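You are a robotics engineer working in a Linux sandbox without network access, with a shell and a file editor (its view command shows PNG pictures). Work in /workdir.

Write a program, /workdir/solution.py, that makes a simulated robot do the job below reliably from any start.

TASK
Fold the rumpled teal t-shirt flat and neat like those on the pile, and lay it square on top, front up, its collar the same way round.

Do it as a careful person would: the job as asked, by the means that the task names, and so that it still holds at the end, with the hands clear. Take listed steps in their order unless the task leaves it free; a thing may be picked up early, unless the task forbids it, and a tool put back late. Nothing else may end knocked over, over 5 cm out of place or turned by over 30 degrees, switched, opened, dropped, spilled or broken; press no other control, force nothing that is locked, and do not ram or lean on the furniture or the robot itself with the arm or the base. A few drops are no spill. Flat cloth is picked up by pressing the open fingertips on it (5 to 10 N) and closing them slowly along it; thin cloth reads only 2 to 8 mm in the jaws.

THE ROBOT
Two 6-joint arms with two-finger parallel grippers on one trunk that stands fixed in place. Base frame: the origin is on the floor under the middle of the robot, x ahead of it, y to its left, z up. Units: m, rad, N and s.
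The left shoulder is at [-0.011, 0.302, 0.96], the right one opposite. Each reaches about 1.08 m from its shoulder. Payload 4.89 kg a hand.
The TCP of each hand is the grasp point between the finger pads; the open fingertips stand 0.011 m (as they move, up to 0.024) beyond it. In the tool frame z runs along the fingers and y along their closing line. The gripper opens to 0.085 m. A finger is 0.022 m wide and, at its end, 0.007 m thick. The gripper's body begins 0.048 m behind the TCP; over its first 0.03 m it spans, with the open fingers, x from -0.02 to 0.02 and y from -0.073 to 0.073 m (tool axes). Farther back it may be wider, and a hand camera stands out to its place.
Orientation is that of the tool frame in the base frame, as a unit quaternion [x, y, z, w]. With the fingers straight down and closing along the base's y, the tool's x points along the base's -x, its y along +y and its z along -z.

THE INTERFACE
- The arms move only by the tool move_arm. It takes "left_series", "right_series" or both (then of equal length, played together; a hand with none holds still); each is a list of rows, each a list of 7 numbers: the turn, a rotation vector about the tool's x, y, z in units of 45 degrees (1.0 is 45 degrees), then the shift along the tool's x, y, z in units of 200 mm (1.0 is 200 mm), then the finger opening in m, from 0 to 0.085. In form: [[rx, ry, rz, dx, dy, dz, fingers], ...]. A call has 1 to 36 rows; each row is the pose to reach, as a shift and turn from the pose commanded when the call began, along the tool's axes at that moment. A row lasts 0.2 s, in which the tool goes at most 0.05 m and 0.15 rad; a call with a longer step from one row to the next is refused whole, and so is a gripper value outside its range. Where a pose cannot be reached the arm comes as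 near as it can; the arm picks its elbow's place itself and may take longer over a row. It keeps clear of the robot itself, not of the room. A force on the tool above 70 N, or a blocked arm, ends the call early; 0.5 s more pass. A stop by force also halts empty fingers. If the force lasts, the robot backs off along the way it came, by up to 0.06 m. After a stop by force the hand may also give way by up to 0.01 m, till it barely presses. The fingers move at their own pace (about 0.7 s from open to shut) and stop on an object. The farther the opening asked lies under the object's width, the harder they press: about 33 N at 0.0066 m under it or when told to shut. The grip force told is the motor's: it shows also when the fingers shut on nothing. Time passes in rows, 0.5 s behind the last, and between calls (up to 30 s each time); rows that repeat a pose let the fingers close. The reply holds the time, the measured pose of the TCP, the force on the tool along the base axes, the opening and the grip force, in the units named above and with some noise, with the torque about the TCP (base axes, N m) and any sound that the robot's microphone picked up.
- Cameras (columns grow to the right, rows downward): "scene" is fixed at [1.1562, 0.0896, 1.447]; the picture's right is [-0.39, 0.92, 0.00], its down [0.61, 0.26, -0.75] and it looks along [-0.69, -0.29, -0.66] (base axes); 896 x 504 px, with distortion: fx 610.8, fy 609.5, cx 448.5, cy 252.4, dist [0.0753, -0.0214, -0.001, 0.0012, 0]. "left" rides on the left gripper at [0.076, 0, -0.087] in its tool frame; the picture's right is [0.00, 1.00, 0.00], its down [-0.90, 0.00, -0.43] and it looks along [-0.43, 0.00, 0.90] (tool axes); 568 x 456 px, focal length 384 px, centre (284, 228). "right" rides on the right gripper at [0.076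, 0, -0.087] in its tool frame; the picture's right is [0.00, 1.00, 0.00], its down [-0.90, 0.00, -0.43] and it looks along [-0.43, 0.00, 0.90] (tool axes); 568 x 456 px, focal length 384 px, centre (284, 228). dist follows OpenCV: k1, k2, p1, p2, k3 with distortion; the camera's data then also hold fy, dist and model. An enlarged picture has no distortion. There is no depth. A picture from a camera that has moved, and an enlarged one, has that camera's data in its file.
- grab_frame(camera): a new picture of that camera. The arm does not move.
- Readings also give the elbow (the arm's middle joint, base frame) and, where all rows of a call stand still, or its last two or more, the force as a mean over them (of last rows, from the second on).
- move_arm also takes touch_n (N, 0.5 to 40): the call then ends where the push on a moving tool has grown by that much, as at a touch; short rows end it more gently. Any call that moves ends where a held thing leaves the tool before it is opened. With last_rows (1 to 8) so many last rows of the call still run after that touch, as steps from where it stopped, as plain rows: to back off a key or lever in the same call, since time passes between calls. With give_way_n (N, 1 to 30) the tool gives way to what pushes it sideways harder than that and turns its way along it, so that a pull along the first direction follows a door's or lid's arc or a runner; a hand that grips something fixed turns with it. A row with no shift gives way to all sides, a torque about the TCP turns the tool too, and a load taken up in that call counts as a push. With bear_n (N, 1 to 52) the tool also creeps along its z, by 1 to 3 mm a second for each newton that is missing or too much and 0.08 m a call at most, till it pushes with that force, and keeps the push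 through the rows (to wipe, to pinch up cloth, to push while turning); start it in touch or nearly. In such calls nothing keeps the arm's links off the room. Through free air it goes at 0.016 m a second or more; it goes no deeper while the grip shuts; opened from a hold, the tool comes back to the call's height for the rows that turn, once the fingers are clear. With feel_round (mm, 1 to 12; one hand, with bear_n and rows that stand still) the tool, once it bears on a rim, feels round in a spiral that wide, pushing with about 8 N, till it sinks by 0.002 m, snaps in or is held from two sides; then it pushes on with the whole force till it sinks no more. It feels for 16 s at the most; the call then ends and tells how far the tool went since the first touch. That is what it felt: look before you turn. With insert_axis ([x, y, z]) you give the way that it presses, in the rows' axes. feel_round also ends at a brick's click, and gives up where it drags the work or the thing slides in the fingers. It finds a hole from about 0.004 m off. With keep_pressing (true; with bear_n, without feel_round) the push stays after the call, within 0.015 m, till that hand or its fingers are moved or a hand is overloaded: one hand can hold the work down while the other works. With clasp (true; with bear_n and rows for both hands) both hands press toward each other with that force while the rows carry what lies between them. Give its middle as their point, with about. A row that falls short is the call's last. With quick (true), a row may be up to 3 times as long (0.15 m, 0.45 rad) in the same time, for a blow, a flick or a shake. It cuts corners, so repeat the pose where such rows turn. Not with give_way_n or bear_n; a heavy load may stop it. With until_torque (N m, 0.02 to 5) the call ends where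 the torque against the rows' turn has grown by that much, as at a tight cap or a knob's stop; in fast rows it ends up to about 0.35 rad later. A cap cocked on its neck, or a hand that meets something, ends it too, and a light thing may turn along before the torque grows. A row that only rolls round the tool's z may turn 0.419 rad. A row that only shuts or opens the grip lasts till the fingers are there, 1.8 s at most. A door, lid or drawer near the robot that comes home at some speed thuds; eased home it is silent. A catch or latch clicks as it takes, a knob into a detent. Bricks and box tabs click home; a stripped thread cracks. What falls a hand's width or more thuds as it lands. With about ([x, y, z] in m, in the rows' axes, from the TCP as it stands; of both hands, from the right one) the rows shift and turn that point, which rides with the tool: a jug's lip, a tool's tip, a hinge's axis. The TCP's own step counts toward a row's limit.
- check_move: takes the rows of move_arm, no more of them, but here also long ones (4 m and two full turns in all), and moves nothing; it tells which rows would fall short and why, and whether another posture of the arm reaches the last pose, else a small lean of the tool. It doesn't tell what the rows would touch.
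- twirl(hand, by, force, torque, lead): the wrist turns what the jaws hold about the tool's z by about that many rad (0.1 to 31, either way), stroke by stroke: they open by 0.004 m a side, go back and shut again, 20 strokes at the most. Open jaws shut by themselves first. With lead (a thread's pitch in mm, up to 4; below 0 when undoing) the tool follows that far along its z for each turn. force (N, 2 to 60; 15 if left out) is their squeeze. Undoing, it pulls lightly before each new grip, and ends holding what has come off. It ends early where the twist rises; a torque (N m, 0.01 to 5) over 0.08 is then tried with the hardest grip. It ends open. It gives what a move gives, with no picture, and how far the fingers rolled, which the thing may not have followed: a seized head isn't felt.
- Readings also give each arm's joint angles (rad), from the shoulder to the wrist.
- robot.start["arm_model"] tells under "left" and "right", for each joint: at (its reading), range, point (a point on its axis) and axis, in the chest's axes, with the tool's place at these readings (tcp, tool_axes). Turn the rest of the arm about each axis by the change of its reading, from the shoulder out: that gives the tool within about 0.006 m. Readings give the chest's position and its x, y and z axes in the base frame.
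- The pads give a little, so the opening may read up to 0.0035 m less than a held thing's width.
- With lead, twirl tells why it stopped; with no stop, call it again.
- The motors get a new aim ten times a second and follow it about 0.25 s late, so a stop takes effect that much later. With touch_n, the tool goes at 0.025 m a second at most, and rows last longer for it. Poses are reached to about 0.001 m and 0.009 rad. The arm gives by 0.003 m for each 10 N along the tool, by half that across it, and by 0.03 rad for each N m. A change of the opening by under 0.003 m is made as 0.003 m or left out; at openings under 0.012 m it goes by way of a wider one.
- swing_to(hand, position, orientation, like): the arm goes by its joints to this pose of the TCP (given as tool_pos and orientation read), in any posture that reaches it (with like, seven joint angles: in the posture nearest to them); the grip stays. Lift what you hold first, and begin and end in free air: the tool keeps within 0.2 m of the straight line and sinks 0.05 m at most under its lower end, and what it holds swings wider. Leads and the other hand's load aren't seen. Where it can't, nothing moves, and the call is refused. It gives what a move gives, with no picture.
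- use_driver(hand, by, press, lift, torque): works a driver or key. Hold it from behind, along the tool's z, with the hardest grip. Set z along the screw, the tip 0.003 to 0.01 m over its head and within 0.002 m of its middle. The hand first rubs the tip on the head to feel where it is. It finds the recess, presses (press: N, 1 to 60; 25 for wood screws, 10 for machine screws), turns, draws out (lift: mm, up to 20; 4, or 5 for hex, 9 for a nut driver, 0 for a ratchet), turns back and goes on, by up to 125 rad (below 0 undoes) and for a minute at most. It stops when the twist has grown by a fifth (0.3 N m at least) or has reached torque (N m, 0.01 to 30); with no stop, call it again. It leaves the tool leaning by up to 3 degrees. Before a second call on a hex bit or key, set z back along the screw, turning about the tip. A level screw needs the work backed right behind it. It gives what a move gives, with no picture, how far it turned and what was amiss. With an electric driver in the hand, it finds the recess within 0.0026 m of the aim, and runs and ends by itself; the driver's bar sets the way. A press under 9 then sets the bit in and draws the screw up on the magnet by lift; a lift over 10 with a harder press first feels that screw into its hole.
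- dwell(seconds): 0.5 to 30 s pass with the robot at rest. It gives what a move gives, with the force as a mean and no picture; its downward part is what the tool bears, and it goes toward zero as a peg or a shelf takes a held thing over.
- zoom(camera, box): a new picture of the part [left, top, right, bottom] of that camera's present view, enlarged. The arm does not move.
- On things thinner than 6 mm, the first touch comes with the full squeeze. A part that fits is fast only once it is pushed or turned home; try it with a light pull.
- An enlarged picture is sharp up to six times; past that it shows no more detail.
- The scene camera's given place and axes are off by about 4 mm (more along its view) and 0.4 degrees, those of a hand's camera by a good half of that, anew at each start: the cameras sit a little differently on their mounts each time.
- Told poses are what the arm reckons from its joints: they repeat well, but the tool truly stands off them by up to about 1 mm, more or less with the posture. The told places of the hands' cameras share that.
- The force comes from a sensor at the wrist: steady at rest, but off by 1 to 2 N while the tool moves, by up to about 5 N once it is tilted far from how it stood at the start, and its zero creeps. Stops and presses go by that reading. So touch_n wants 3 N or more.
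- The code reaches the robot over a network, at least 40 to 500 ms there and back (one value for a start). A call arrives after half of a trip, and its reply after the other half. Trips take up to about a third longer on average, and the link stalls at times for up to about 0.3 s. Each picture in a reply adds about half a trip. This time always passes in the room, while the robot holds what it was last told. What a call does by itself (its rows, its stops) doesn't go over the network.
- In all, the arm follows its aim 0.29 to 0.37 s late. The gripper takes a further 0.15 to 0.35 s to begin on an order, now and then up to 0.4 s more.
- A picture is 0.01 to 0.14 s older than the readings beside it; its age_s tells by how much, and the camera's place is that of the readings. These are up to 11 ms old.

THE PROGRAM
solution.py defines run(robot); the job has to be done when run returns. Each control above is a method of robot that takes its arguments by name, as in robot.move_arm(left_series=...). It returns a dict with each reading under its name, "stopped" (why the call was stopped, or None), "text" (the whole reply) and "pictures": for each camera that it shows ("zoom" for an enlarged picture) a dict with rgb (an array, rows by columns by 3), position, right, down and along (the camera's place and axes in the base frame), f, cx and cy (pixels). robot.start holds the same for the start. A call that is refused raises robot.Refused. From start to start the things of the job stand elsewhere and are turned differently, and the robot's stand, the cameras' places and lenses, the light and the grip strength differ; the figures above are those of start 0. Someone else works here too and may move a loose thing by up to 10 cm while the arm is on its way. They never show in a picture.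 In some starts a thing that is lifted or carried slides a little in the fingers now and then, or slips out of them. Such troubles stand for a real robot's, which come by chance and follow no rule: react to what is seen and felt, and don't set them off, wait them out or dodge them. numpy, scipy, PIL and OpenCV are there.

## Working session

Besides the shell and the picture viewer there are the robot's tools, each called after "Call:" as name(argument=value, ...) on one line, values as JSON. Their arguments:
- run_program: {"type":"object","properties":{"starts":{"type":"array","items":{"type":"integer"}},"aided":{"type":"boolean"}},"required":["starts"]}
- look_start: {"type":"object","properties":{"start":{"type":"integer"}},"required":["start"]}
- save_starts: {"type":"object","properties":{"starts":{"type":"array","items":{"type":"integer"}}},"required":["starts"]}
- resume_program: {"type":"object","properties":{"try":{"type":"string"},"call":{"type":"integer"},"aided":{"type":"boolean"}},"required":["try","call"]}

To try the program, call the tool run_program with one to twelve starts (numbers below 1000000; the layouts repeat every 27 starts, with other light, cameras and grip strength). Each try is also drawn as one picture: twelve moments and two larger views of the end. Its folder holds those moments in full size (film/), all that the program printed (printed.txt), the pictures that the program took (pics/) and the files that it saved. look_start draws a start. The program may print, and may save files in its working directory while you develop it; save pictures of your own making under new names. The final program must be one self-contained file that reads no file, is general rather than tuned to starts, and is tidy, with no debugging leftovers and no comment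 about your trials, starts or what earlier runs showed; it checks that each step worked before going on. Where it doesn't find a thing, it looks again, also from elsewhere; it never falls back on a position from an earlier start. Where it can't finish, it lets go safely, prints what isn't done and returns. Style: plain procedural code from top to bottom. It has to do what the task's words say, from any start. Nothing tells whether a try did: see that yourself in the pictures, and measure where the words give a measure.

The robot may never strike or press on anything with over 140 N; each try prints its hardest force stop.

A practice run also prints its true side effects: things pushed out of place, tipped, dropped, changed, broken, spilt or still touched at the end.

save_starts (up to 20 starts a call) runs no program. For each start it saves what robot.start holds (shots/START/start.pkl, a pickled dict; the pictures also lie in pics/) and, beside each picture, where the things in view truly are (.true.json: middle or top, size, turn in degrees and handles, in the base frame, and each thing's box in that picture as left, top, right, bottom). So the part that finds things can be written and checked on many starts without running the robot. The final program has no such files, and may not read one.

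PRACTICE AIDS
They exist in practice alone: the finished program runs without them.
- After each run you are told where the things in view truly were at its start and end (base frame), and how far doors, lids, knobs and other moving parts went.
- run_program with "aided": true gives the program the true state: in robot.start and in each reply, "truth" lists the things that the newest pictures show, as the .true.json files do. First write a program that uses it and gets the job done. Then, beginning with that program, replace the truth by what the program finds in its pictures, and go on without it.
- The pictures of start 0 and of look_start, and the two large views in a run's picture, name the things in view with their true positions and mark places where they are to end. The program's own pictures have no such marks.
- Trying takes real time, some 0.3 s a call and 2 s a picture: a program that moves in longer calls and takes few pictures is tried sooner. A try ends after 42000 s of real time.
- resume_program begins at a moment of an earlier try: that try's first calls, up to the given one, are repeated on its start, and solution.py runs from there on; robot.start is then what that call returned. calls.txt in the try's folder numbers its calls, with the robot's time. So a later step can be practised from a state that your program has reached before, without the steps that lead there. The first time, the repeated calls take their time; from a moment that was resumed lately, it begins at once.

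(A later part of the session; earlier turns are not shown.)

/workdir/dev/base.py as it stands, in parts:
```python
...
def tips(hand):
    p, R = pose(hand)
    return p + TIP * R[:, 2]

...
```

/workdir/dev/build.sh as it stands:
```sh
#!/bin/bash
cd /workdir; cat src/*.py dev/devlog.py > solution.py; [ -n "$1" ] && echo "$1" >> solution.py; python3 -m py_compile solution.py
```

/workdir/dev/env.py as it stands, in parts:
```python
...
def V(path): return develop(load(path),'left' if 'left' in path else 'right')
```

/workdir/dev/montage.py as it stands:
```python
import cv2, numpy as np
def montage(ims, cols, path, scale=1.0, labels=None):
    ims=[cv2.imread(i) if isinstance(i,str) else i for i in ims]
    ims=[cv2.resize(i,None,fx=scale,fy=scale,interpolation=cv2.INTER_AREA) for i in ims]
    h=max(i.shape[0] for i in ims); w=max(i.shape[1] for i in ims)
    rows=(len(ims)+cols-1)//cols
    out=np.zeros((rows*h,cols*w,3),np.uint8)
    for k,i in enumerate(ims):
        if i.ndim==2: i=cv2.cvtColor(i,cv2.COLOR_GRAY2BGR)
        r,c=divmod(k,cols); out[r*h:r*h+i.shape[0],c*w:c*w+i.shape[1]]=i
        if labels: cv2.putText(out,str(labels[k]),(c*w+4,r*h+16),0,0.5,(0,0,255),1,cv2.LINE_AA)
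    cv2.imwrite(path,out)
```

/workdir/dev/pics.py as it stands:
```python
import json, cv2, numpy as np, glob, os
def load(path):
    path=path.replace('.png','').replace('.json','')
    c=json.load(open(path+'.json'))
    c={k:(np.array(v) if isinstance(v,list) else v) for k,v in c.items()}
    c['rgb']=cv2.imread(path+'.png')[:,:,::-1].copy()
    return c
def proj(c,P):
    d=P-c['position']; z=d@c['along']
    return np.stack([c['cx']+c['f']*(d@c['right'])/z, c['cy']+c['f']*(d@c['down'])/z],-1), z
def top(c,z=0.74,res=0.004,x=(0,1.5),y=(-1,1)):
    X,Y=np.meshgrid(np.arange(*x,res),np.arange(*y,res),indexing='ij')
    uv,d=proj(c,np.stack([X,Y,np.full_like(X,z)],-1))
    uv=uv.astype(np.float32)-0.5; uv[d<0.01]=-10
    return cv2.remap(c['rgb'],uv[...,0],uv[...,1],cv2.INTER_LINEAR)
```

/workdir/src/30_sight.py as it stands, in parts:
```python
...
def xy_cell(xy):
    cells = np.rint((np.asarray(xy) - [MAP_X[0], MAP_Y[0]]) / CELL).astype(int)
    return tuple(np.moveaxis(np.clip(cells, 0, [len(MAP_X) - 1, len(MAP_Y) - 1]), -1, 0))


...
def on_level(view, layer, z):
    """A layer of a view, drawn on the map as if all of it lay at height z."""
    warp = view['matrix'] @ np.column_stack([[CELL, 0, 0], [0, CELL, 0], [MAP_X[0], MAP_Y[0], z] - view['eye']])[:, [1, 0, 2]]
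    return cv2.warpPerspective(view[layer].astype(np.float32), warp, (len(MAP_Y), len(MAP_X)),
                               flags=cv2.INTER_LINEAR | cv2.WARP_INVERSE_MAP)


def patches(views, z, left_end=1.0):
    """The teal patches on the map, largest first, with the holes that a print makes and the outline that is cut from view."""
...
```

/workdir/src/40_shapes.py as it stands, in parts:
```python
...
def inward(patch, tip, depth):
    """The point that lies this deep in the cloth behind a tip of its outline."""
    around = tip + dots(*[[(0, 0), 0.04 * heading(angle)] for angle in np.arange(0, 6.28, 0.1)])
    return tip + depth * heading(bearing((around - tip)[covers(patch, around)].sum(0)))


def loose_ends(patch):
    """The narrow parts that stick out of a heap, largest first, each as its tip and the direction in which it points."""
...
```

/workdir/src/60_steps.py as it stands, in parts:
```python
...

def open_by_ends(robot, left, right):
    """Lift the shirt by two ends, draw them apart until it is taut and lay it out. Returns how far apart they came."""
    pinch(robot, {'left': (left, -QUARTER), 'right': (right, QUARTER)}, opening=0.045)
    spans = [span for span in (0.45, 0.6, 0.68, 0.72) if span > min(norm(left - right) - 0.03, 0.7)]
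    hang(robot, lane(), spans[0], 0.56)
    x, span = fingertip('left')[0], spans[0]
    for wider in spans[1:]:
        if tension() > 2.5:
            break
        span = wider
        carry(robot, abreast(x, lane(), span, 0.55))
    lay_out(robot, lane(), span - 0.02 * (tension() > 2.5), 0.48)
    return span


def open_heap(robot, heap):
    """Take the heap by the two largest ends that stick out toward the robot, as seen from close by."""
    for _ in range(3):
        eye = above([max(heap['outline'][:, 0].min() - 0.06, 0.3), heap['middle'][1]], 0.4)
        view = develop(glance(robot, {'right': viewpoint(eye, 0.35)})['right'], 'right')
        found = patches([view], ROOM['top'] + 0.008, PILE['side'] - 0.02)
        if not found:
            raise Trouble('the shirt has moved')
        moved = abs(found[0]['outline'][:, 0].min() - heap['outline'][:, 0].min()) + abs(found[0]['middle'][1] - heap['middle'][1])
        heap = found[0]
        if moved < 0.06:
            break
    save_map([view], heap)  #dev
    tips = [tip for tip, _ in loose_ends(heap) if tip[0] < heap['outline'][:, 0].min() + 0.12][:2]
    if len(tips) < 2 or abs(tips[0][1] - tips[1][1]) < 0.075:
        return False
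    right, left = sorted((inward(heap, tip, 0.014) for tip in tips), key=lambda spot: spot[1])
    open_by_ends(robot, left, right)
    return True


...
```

```bash
cd /workdir; cat dev/devlog.py; cat dev/env.py; cat dev/t3.py; cat dev/last.py
```

```text
import time, os, pickle
np.set_printoptions(precision=3, suppress=True, linewidth=200, legacy='1.25')
T0 = time.time()

def log(*a):
    with open('log.txt', 'a') as f:
        print('[%5.0f %6.1f]' % (time.time() - T0, READ.get('clock', 0)), *a, file=f)

def log_move(series, path, first, quick, options):
    r = READ
    log('move', len(next(iter(series.values()))), 'q' if quick else '', options or '', (r['stopped'] or '')[:90],
        *[f"{h[0]} {fingertip(h)} ln{lean_of(pose(h)[1]).round(2)} off {np.linalg.norm(path[h][first:first+36][-1][0]-r[h + '_tool_pos']):.3f} F{r[h + '_force']} w{r[h + '_gripper_width']} g{r[h + '_gripper_force']}" for h in path],
        [l[:150] for l in r['text'].split('\n') if not l.startswith(('left_', 'right_', 'chest', 'clock', 'left joints', 'right joints', 'stopped', 'stops so'))] or '')

TRUTH = {}
def log_truth(r, tag=''):
    for t in r.get('truth') or []:
        if 'own_corners' in t:
            TRUTH.update(t)
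            log('truth', tag, t['own_corners'], t['neck'], t['lies_open'], t['top_z'])

def variant(tag):
    os.makedirs('/tmp/variants', exist_ok=True)
    for k in range(100):
        try:
            os.mkdir(f'/tmp/variants/{tag}_{k}')
            log('variant', k, time.time())
            return k
        except FileExistsError:
            pass

DEV_ROUNDS, DEV_STOP = 7, True
MAPS = []
def save_map(views, patch, height=0.004):
    z = ROOM['top'] + height
    w = [on_level(v, 'clear', z) for v in views]
    a = (sum(on_level(v, 'rgb', z) * k[..., None] for v, k in zip(views, w)) / (sum(w)[..., None] + 1e-6)).astype(np.uint8)[..., ::-1].copy()
    a[xy_cell(patch['outline'])] = (0, 0, 255)
    r0, c0 = xy_cell([ROOM['edge'] - 0.06, ROOM['wall'] - 0.02])
    MAPS.append((a, int(r0), int(c0))); write_map()

def write_map():
    a, r0, c0 = MAPS[-1]
    cv2.imwrite('map%02d.jpg' % len(MAPS), a[r0:r0 + 350, c0:c0 + 650])

_pinch = globals().get('pinch')
def pinch(robot, spots, *a, **k):
    if MAPS:
        for h, (xy, yaw) in spots.items():
            e = [tuple(int(c) for c in xy_cell(xy + s * 0.02 * heading(yaw + QUARTER)))[::-1] for s in (-1, 1)]
            cv2.line(MAPS[-1][0], *e, (0, 255, 255) if h == 'left' else (255, 0, 255), 2)
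        write_map()
    return _pinch(robot, spots, *a, **k)

def dev_checkpoint(stage, notes):
    log('=== stage', stage, notes)
    pickle.dump((stage, notes, ROOM, PILE, SQUINT, GRIP), open('ck_%06.1f.pkl' % READ['clock'], 'wb'))

def dev_resume(robot, stage, notes):
    if robot.start['clock'] > 1:
        stage, notes, *dicts = pickle.load(open('/tmp/resume.pkl', 'rb'))
        for d, e in zip((ROOM, PILE, SQUINT, GRIP), dicts): d.update(e)
    return stage, notes

def dev_final(robot):
    m = PILE['middle']
    glance(robot, {'right': (above([max(m[0] - 0.03, 0.42), m[1] - 0.42], 0.12), QUARTER, (0, 0.8))})
import sys,glob; sys.path.insert(0,'/workdir/dev')
for f in sorted(glob.glob('/workdir/src/*.py'))+['/workdir/dev/devlog.py']: exec(compile(open(f).read(),f,'exec'))
from pics import load
from montage import montage
log=print
READ['chest position']=[0,0,0.96]; SQUINT.update(left=np.zeros(2),right=np.zeros(2)); ROOM.update(wall=-0.70, edge=0.30, back=1.0, top=0.74)
def V(path): return develop(load(path),'left' if 'left' in path else 'right')
exec(open('/workdir/dev/env.py').read())
import json
for f in ['runs/012_start3/pics/050_right.png','runs/010_start3/pics/050_right.png','runs/011_start3/pics/050_right.png','runs/009_start3/pics/038_right.png','runs/009_start3/pics/049_right.png','runs/006_start3/pics/023_right.png']+sorted(glob.glob('runs/023_start3/pics/*right.png')):
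    v=V(f); v['teal']=develop({**load(f),'cy':1e4},'right')['teal']; v['clear'][:]=True
    p=patches([v],0.744)[0]; print(f); t=time.time(); near_half(p); print(fit(p, dots(NECK * MIRROR, NECK), np.arange(-np.pi, np.pi, 0.1)),round(time.time()-t,2))
for i in range(12):
    C=[t for f in glob.glob(f'shots/{i}/pics/*.true.json') for t in json.load(open(f))['things'] if 'own_corners' in t][0]['own_corners']
    heap=patches([V(sorted(glob.glob(f'runs/017_start{i}/pics/*right.png'))[-1])],0.748)[0]
    L=[]; log=lambda *a: L.append(a[2])
    E=loose_ends(heap); ok=[tip[0] < heap['outline'][:, 0].min() + 0.12 for tip,_ in E]
    tips=[inward(heap,e[0],0.014) for e,o in zip(E,ok) if o]
    print(i,[round(l,1) for l,o in zip(L,ok) if o],tips[0]-C[2][:2],tips[1]-C[0][:2] if len(tips)>1 else None)
import sys,glob,os; sys.path.insert(0,'/workdir/dev')
from montage import *
# last.py nruns cols scale
n=int(sys.argv[1]); ims=[]; lab=[]
for d in sorted(glob.glob('/workdir/runs/*'))[-n:]:
    print(d); os.system(f'cut -c1-260 {d}/log.txt | tail -{sys.argv[4] if len(sys.argv)>4 else 30}')
    for f in sorted(glob.glob(d+'/pics/*.png'))[1:]:
        a=cv2.imread(f); ims.append(cv2.resize(a,(568,a.shape[0]*568//a.shape[1]),interpolation=cv2.INTER_AREA)); lab.append(d.split('/')[-1][:3]+' '+f.split('/')[-1][:-4])
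montage(ims,int(sys.argv[2]),'/workdir/view/a.png',float(sys.argv[3]),lab)
```

```bash
cd /workdir; cat > dev/t4.py <<'EOF'
exec(open('/workdir/dev/env.py').read())
import json
ims=[]
for i in range(12):
    C=np.array([t for f in glob.glob(f'shots/{i}/pics/*.true.json') for t in json.load(open(f))['things'] if 'own_corners' in t][0]['own_corners'])
    v=V(sorted(glob.glob(f'runs/017_start{i}/pics/*right.png'))[-1])
    heap=patches([v],0.748)[0]
    L=[]; log=lambda *a: L.append(a[1:4])
    E=loose_ends(heap)
    print(i, [( (l[0]-C[2,:2]).round(3).tolist(), round(l[1],1), float(round(l[2],3))) for l in L])
    a=on_level(v,'rgb',0.748).astype(np.uint8)[...,::-1].copy()
    a[xy_cell(heap['outline'])]=(0,0,255)
    for k,e in enumerate(E): cv2.putText(a,str(k),tuple(int(c) for c in xy_cell(e[0]))[::-1],0,0.4,(0,255,255),1)
    for c in C: cv2.circle(a,tuple(int(c) for c in xy_cell(c[:2]))[::-1],2,(255,0,255),-1)
    r,c=xy_cell(heap['middle']); ims.append(cv2.resize(a[max(r-120,0):r+120,c-150:c+150],(450,360)))
montage(ims,4,'/workdir/view/a.png',1,[str(i) for i in range(12)])
EOF
python3 dev/t4.py
```

```text
0 [([-0.002, 0.011], 31.7, 0.06400000303983688), ([0.005, 0.119], 8.0, 0.026000000536441803), ([0.035, 0.188], 5.0, 0.024000000208616257), ([0.273, 0.152], 4.3, 0.017000000923871994)]
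1 [([-0.013, 0.015], 27.4, 0.05900000035762787), ([-0.059, 0.102], 7.4, 0.024000000208616257), ([0.015, 0.239], 5.0, 0.024000000208616257), ([0.256, 0.189], 1.8, 0.013000000268220901)]
2 [([-0.008, 0.016], 27.4, 0.05999999865889549), ([0.016, 0.236], 8.0, 0.03099999949336052), ([-0.049, 0.109], 7.6, 0.02500000037252903), ([0.254, 0.191], 2.0, 0.014000000432133675)]
3 [([-0.009, 0.011], 29.8, 0.061000000685453415), ([0.005, 0.192], 12.0, 0.029999999329447746), ([0.23, 0.185], 9.0, 0.024000000208616257), ([-0.017, 0.117], 7.2, 0.02500000037252903)]
4 [([-0.006, 0.014], 30.8, 0.06400000303983688), ([0.004, 0.205], 20.3, 0.0430000014603138), ([-0.024, 0.119], 7.3, 0.024000000208616257)]
5 [([-0.007, 0.014], 27.7, 0.061000000685453415), ([0.019, 0.225], 26.0, 0.05000000074505806), ([-0.039, 0.113], 7.4, 0.026000000536441803)]
6 [([-0.014, 0.017], 28.6, 0.061000000685453415), ([0.017, 0.237], 8.2, 0.029999999329447746), ([-0.052, 0.113], 7.7, 0.02500000037252903), ([0.252, 0.187], 1.8, 0.013000000268220901)]
7 [([-0.004, 0.014], 32.8, 0.06499999761581421), ([0.012, 0.119], 8.1, 0.026000000536441803), ([0.042, 0.188], 3.9, 0.023000000044703484), ([0.275, 0.143], 3.8, 0.01600000075995922)]
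8 [([-0.007, 0.014], 30.0, 0.06199999898672104), ([0.012, 0.199], 13.6, 0.035999998450279236), ([-0.014, 0.118], 7.2, 0.023000000044703484), ([0.24, 0.19], 4.4, 0.017999999225139618)]
9 [([-0.005, 0.014], 31.2, 0.06199999898672104), ([0.016, 0.193], 10.4, 0.03200000151991844), ([-0.007, 0.119], 7.9, 0.026000000536441803), ([0.248, 0.178], 3.9, 0.01600000075995922)]
10 [([-0.014, 0.016], 29.0, 0.06199999898672104), ([-0.052, 0.114], 7.9, 0.026000000536441803), ([0.018, 0.235], 7.0, 0.026000000536441803), ([0.259, 0.193], 1.8, 0.013000000268220901)]
11 [([-0.001, 0.009], 31.1, 0.06199999898672104), ([0.003, 0.196], 15.8, 0.03700000047683716), ([-0.016, 0.116], 7.8, 0.026000000536441803), ([0.241, 0.192], 5.2, 0.017999999225139618)]
```

View /workdir/view/a.png

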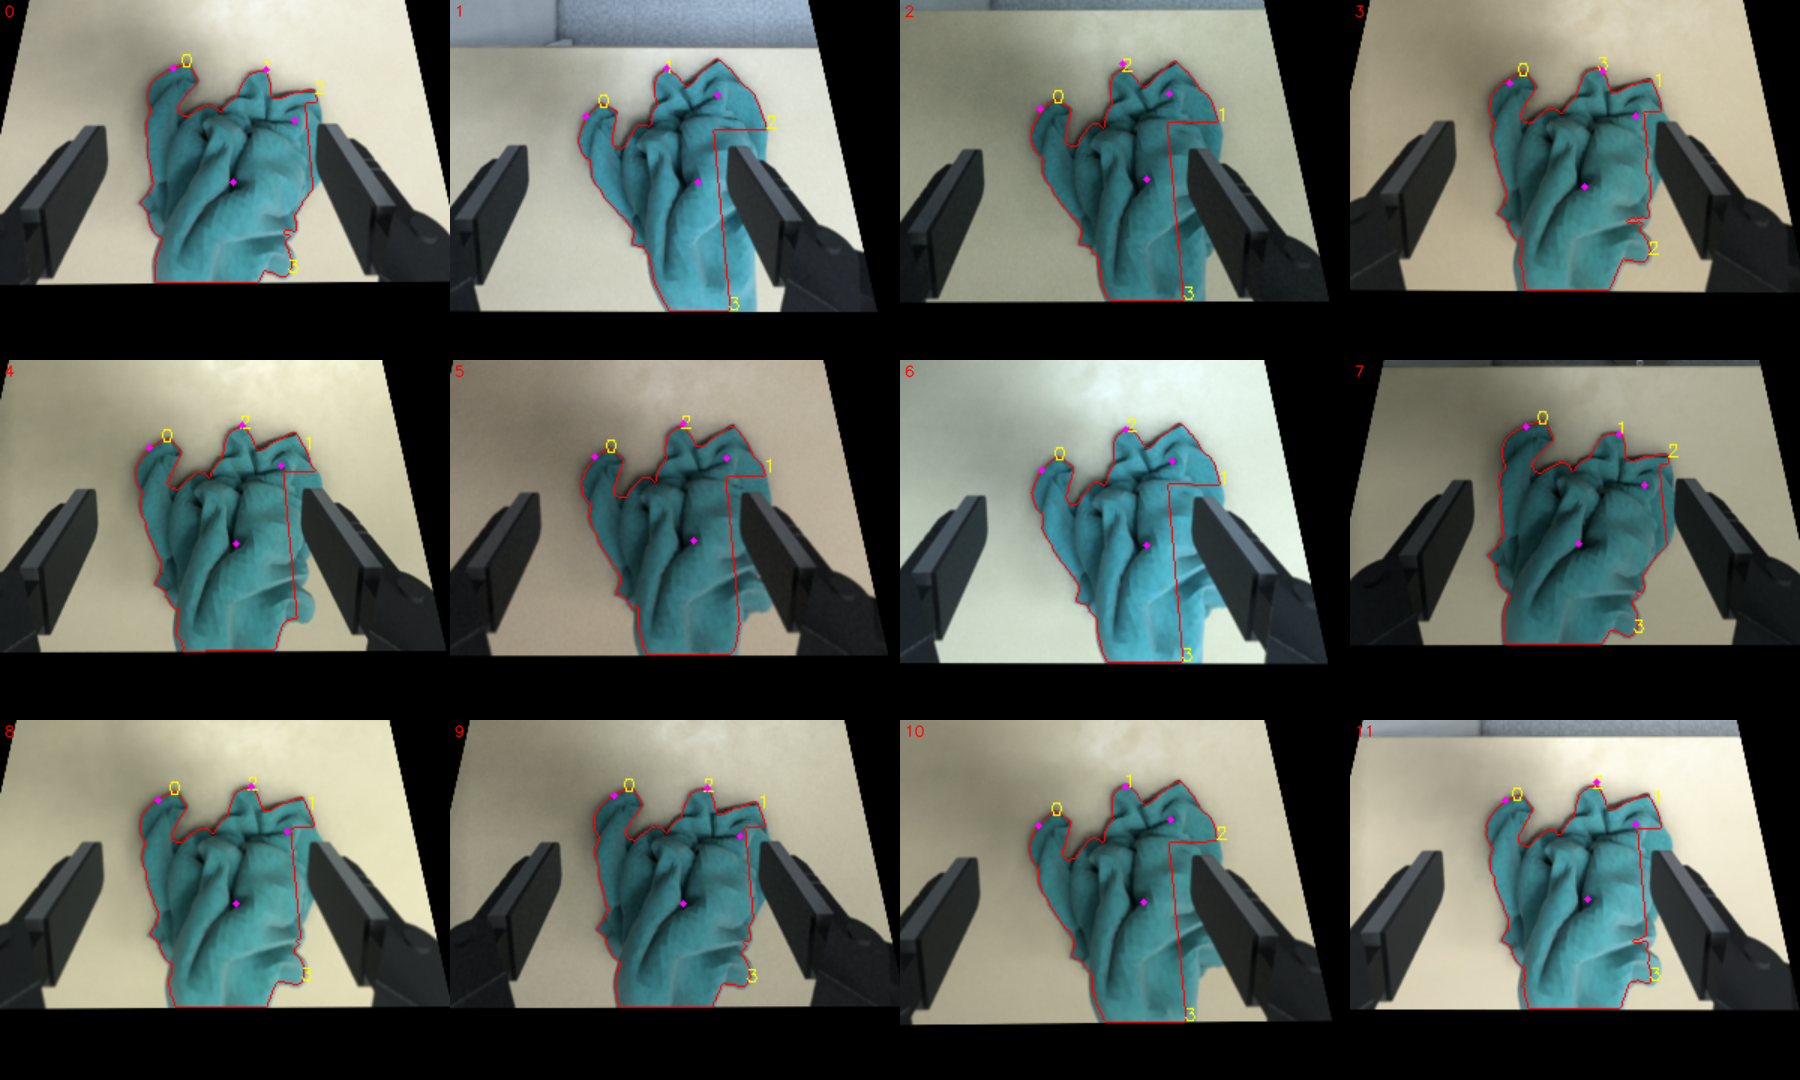

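```bash
cd /workdir; python3 - <<'EOF'
p='src/60_steps.py'; s=open(p).read()
old=s[s.index("    tips = [tip for tip, _ in loose_ends(heap)"):s.index("    open_by_ends(robot, left, right)\n    return True")]
new='''    tips = [tip for tip, _ in loose_ends(heap) if tip[0] < heap['outline'][:, 0].min() + 0.12]
    others = [tip for tip in tips if abs(tip[1] - tips[0][1]) > 0.07]
    if not others:
        return False
    pair = tips[0], min(others, key=lambda tip: norm(tip - tips[0]))
    right, left = sorted((inward(heap, tip, 0.014) for tip in pair), key=lambda spot: spot[1])
'''
s=s.replace(old,new).replace("Take the heap by the two largest ends that stick out toward the robot, as seen from close by.","Take the heap by the largest end that sticks out toward the robot and by the next one to it.")
open(p,'w').write(s)
EOF
cat > dev/fake.py <<'EOF'
# dry run for crashes: a kinematic fake robot which renders flat teal shapes
exec(open('/workdir/dev/env.py').read())
import pickle
start=pickle.load(open('shots/3/start.pkl','rb'))
print({k:(v if k not in('pictures','arm_model','text') else '...') for k,v in start.items()})
print(start['pictures']['left'].keys())
EOF
python3 dev/fake.py; dev/build.sh; tail -5 runs/017_start3/log.txt | cut -c1-300; ls runs/017_start3/pics
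```

```text
{'stopped': None, 'text': '...', 'clock': 0.0, 'left_tool_pos': [0.5596, -0.0313, 1.0758], 'left_orientation': [-0.001, 1.0, 0.0, 0.0], 'left_force': [0.0, 0.0, 0.0], 'left_torque': [0.0, 0.0, 0.0], 'left_gripper_width': 0.0852, 'left_gripper_force': 0.0, 'left_joint angles': [0.534, 0.41, 0.0, 1.243, 1.653, 1.571, 0.536], 'left_elbow': [0.2019, 0.3278, 1.3501], 'right_tool_pos': [0.4188, -0.4624, 1.0456], 'right_orientation': [0.001, 1.0, 0.0, -0.001], 'right_force': [0.0, 0.0, 0.0], 'right_torque': [0.0, 0.0, 0.0], 'right_gripper_width': 0.0852, 'right_gripper_force': 0.0, 'right_joint angles': [-0.499, -0.36, 0.0, 2.11, 1.747, 1.571, -0.497], 'right_elbow': [-0.068, -0.3423, 1.3579], 'chest position': [0.0002, -0.0, 0.9599], 'chest axes': [[1.0, 0.0004, 0.0], [-0.0004, 1.0, 0.0], [0.0, 0.0, 1.0]], 'pictures': '...', 'arm_model': '...'}
dict_keys(['position', 'right', 'down', 'along', 'f', 'cx', 'cy', 'age_s', 'rgb'])
[    7    7.2] move 9 {'quick': True}  l [0.55  0.355 1.269] off 0.036 F[-1.1, 0.1, 0.6] w0.0852 g0.0 r [ 0.55  -0.249  1.27 ] off 0.032 F[0.1, 0.3, -0.6] w0.0852 g0.0 ['left hand out of reach, approached as far as the arm can: row 4 (row 4: joint 6 at its end (1 is at the shoulder); short by 0.005 
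[    8    7.2] snap left [[0.389, -0.349, 0.745], [0.544, -0.372, 0.747], [0.405, -0.473, 0.742], [0.449, -0.303, 0.741]] [0.647, -0.439, 0.746] 0.14 0.905
[    8    7.2] snap right [[0.389, -0.349, 0.745], [0.544, -0.372, 0.747], [0.405, -0.473, 0.742], [0.449, -0.303, 0.741]] [0.647, -0.439, 0.746] 0.14 0.905
[   10   10.4] move 9 {'quick': True}  l [0.532 0.36  1.269] off 0.001 F[-0.3, -1.1, 0.1] w0.0852 g0.2 r [ 0.357 -0.41   1.003] off 0.002 F[0.0, 0.1, 0.0] w0.0852 g0.1 
[   11   10.4] snap right [[0.389, -0.349, 0.745], [0.544, -0.372, 0.747], [0.405, -0.473, 0.742], [0.449, -0.303, 0.741]] [0.647, -0.439, 0.746] 0.14 0.905
000_left.json
000_left.png
000_right.json
000_right.png
000_scene.json
000_scene.png
002_left.json
002_left.png
003_right.json
003_right.png
005_left.json
005_left.png
007_right.json
007_right.png
009_left.json
009_left.png
010_right.json
010_right.png
013_right.json
013_right.png
```

Call:
run_program(starts=[7,3,4,2,6,0], aided=true)

```text
start 7: the program ran to its end; ended at 162 s after 76 calls; force stops 0; side effects: shirt is still touched; picture: runs/025_start7/film.png
truly, at the start (base frame, m): rumpled teal t-shirt middle [0.403, -0.271, 0.783], its own corners (two of the hem, then the upper outer ends) [[0.284, -0.215, 0.745], [0.43, -0.27, 0.747], [0.273, -0.34, 0.742], [0.352, -0.183, 0.741]], the middle of its top edge [0.516, -0.357, 0.746], 14% lying open
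truly, at the end (base frame, m): rumpled teal t-shirt middle [0.491, -0.114, 0.755], its own corners (two of the hem, then the upper outer ends) [[0.465, -0.055, 0.767], [0.463, 0.176, 0.773], [0.42, -0.246, 0.741], [0.614, -0.337, 0.751]], the middle of its top edge [0.525, -0.384, 0.755], 35% lying open; folded teal t-shirt middle [0.413, 0.486, 0.769], turned -89.0 degrees; folded teal t-shirt middle [0.43, 0.491, 0.749], turned -91.0 degrees

start 3: the program ran to its end; ended at 83 s after 44 calls; force stops 0; side effects: none; picture: runs/025_start3/film.png
truly, at the start (base frame, m): rumpled teal t-shirt middle [0.518, -0.379, 0.783], its own corners (two of the hem, then the upper outer ends) [[0.389, -0.349, 0.745], [0.544, -0.372, 0.747], [0.405, -0.473, 0.742], [0.449, -0.303, 0.741]], the middle of its top edge [0.647, -0.439, 0.746], 14% lying open
truly, at the end (base frame, m): rumpled teal t-shirt middle [0.502, -0.097, 0.753], its own corners (two of the hem, then the upper outer ends) [[0.59, -0.413, 0.748], [0.342, -0.394, 0.741], [0.466, -0.079, 0.749], [0.553, -0.011, 0.741]], the middle of its top edge [0.471, 0.208, 0.742], 40% lying open; folded teal t-shirt middle [0.514, 0.398, 0.769], turned -89.0 degrees; folded teal t-shirt middle [0.531, 0.399, 0.749], turned -92.0 degrees

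start 4: the program ran to its end; ended at 159 s after 90 calls; force stops 0; side effects: none; picture: runs/025_start4/film.png
truly, at the start (base frame, m): rumpled teal t-shirt middle [0.655, -0.273, 0.783], its own corners (two of the hem, then the upper outer ends) [[0.524, -0.257, 0.745], [0.681, -0.264, 0.747], [0.553, -0.379, 0.742], [0.579, -0.204, 0.741]], the middle of its top edge [0.79, -0.32, 0.746], 14% lying open
truly, at the end (base frame, m): rumpled teal t-shirt middle [0.613, 0.49, 0.79], its own corners (two of the hem, then the upper outer ends) [[0.739, 0.652, 0.742], [0.746, 0.386, 0.786], [0.698, 0.498, 0.795], [0.727, 0.542, 0.794]], the middle of its top edge [0.795, 0.48, 0.781], 32% lying open; folded teal t-shirt middle [0.616, 0.483, 0.769], turned -87.0 degrees

start 2: the program ran to its end; ended at 175 s after 90 calls; force stops 0; side effects: none; picture: runs/025_start2/film.png
truly, at the start (base frame, m): rumpled teal t-shirt middle [0.654, -0.162, 0.783], its own corners (two of the hem, then the upper outer ends) [[0.523, -0.179, 0.745], [0.676, -0.146, 0.747], [0.582, -0.289, 0.742], [0.563, -0.115, 0.741]], the middle of its top edge [0.796, -0.173, 0.746], 14% lying open
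truly, at the end (base frame, m): rumpled teal t-shirt middle [0.654, 0.486, 0.79], its own corners (two of the hem, then the upper outer ends) [[0.792, 0.646, 0.772], [0.801, 0.365, 0.788], [0.752, 0.493, 0.792], [0.723, 0.483, 0.789]], the middle of its top edge [0.835, 0.484, 0.781], 31% lying open; folded teal t-shirt middle [0.665, 0.483, 0.769], turned -87.0 degrees

start 6: the program crashed; ended at 160 s after 80 calls; force stops 0; side effects: shirt pile was pushed out of place; picture: runs/025_start6/film.png
truly, at the start (base frame, m): rumpled teal t-shirt middle [0.776, -0.24, 0.783], its own corners (two of the hem, then the upper outer ends) [[0.644, -0.253, 0.745], [0.798, -0.225, 0.747], [0.699, -0.365, 0.742], [0.686, -0.19, 0.741]], the middle of its top edge [0.917, -0.256, 0.746], 14% lying open
truly, at the end (base frame, m): rumpled teal t-shirt middle [0.759, 0.284, 0.792], its own corners (two of the hem, then the upper outer ends) [[0.879, 0.437, 0.779], [0.874, 0.17, 0.789], [0.841, 0.271, 0.8], [0.865, 0.319, 0.789]], the middle of its top edge [0.949, 0.277, 0.781], 33% lying open
Traceback (most recent call last):
  File "solution.py", line 930, in run
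    patch = look_at_pile(robot, PILE['height'] + 0.01)
  File "solution.py", line 591, in look_at_pile
    raise Trouble('the pile is not in full view')
<run_path>.Trouble: the pile is not in full view

start 0: the program ran to its end; ended at 22 s after 15 calls; force stops 0; side effects: none; picture: runs/025_start0/film.png
truly, at the start (base frame, m): rumpled teal t-shirt middle [0.845, -0.211, 0.783], its own corners (two of the hem, then the upper outer ends) [[0.723, -0.163, 0.745], [0.872, -0.208, 0.747], [0.72, -0.288, 0.742], [0.789, -0.126, 0.741]], the middle of its top edge [0.964, -0.29, 0.746], 14% lying open
truly, at the end (base frame, m): rumpled teal t-shirt middle [0.845, -0.211, 0.783], its own corners (two of the hem, then the upper outer ends) [[0.723, -0.163, 0.745], [0.872, -0.208, 0.747], [0.72, -0.288, 0.742], [0.789, -0.126, 0.741]], the middle of its top edge [0.964, -0.29, 0.746], 14% lying open
```

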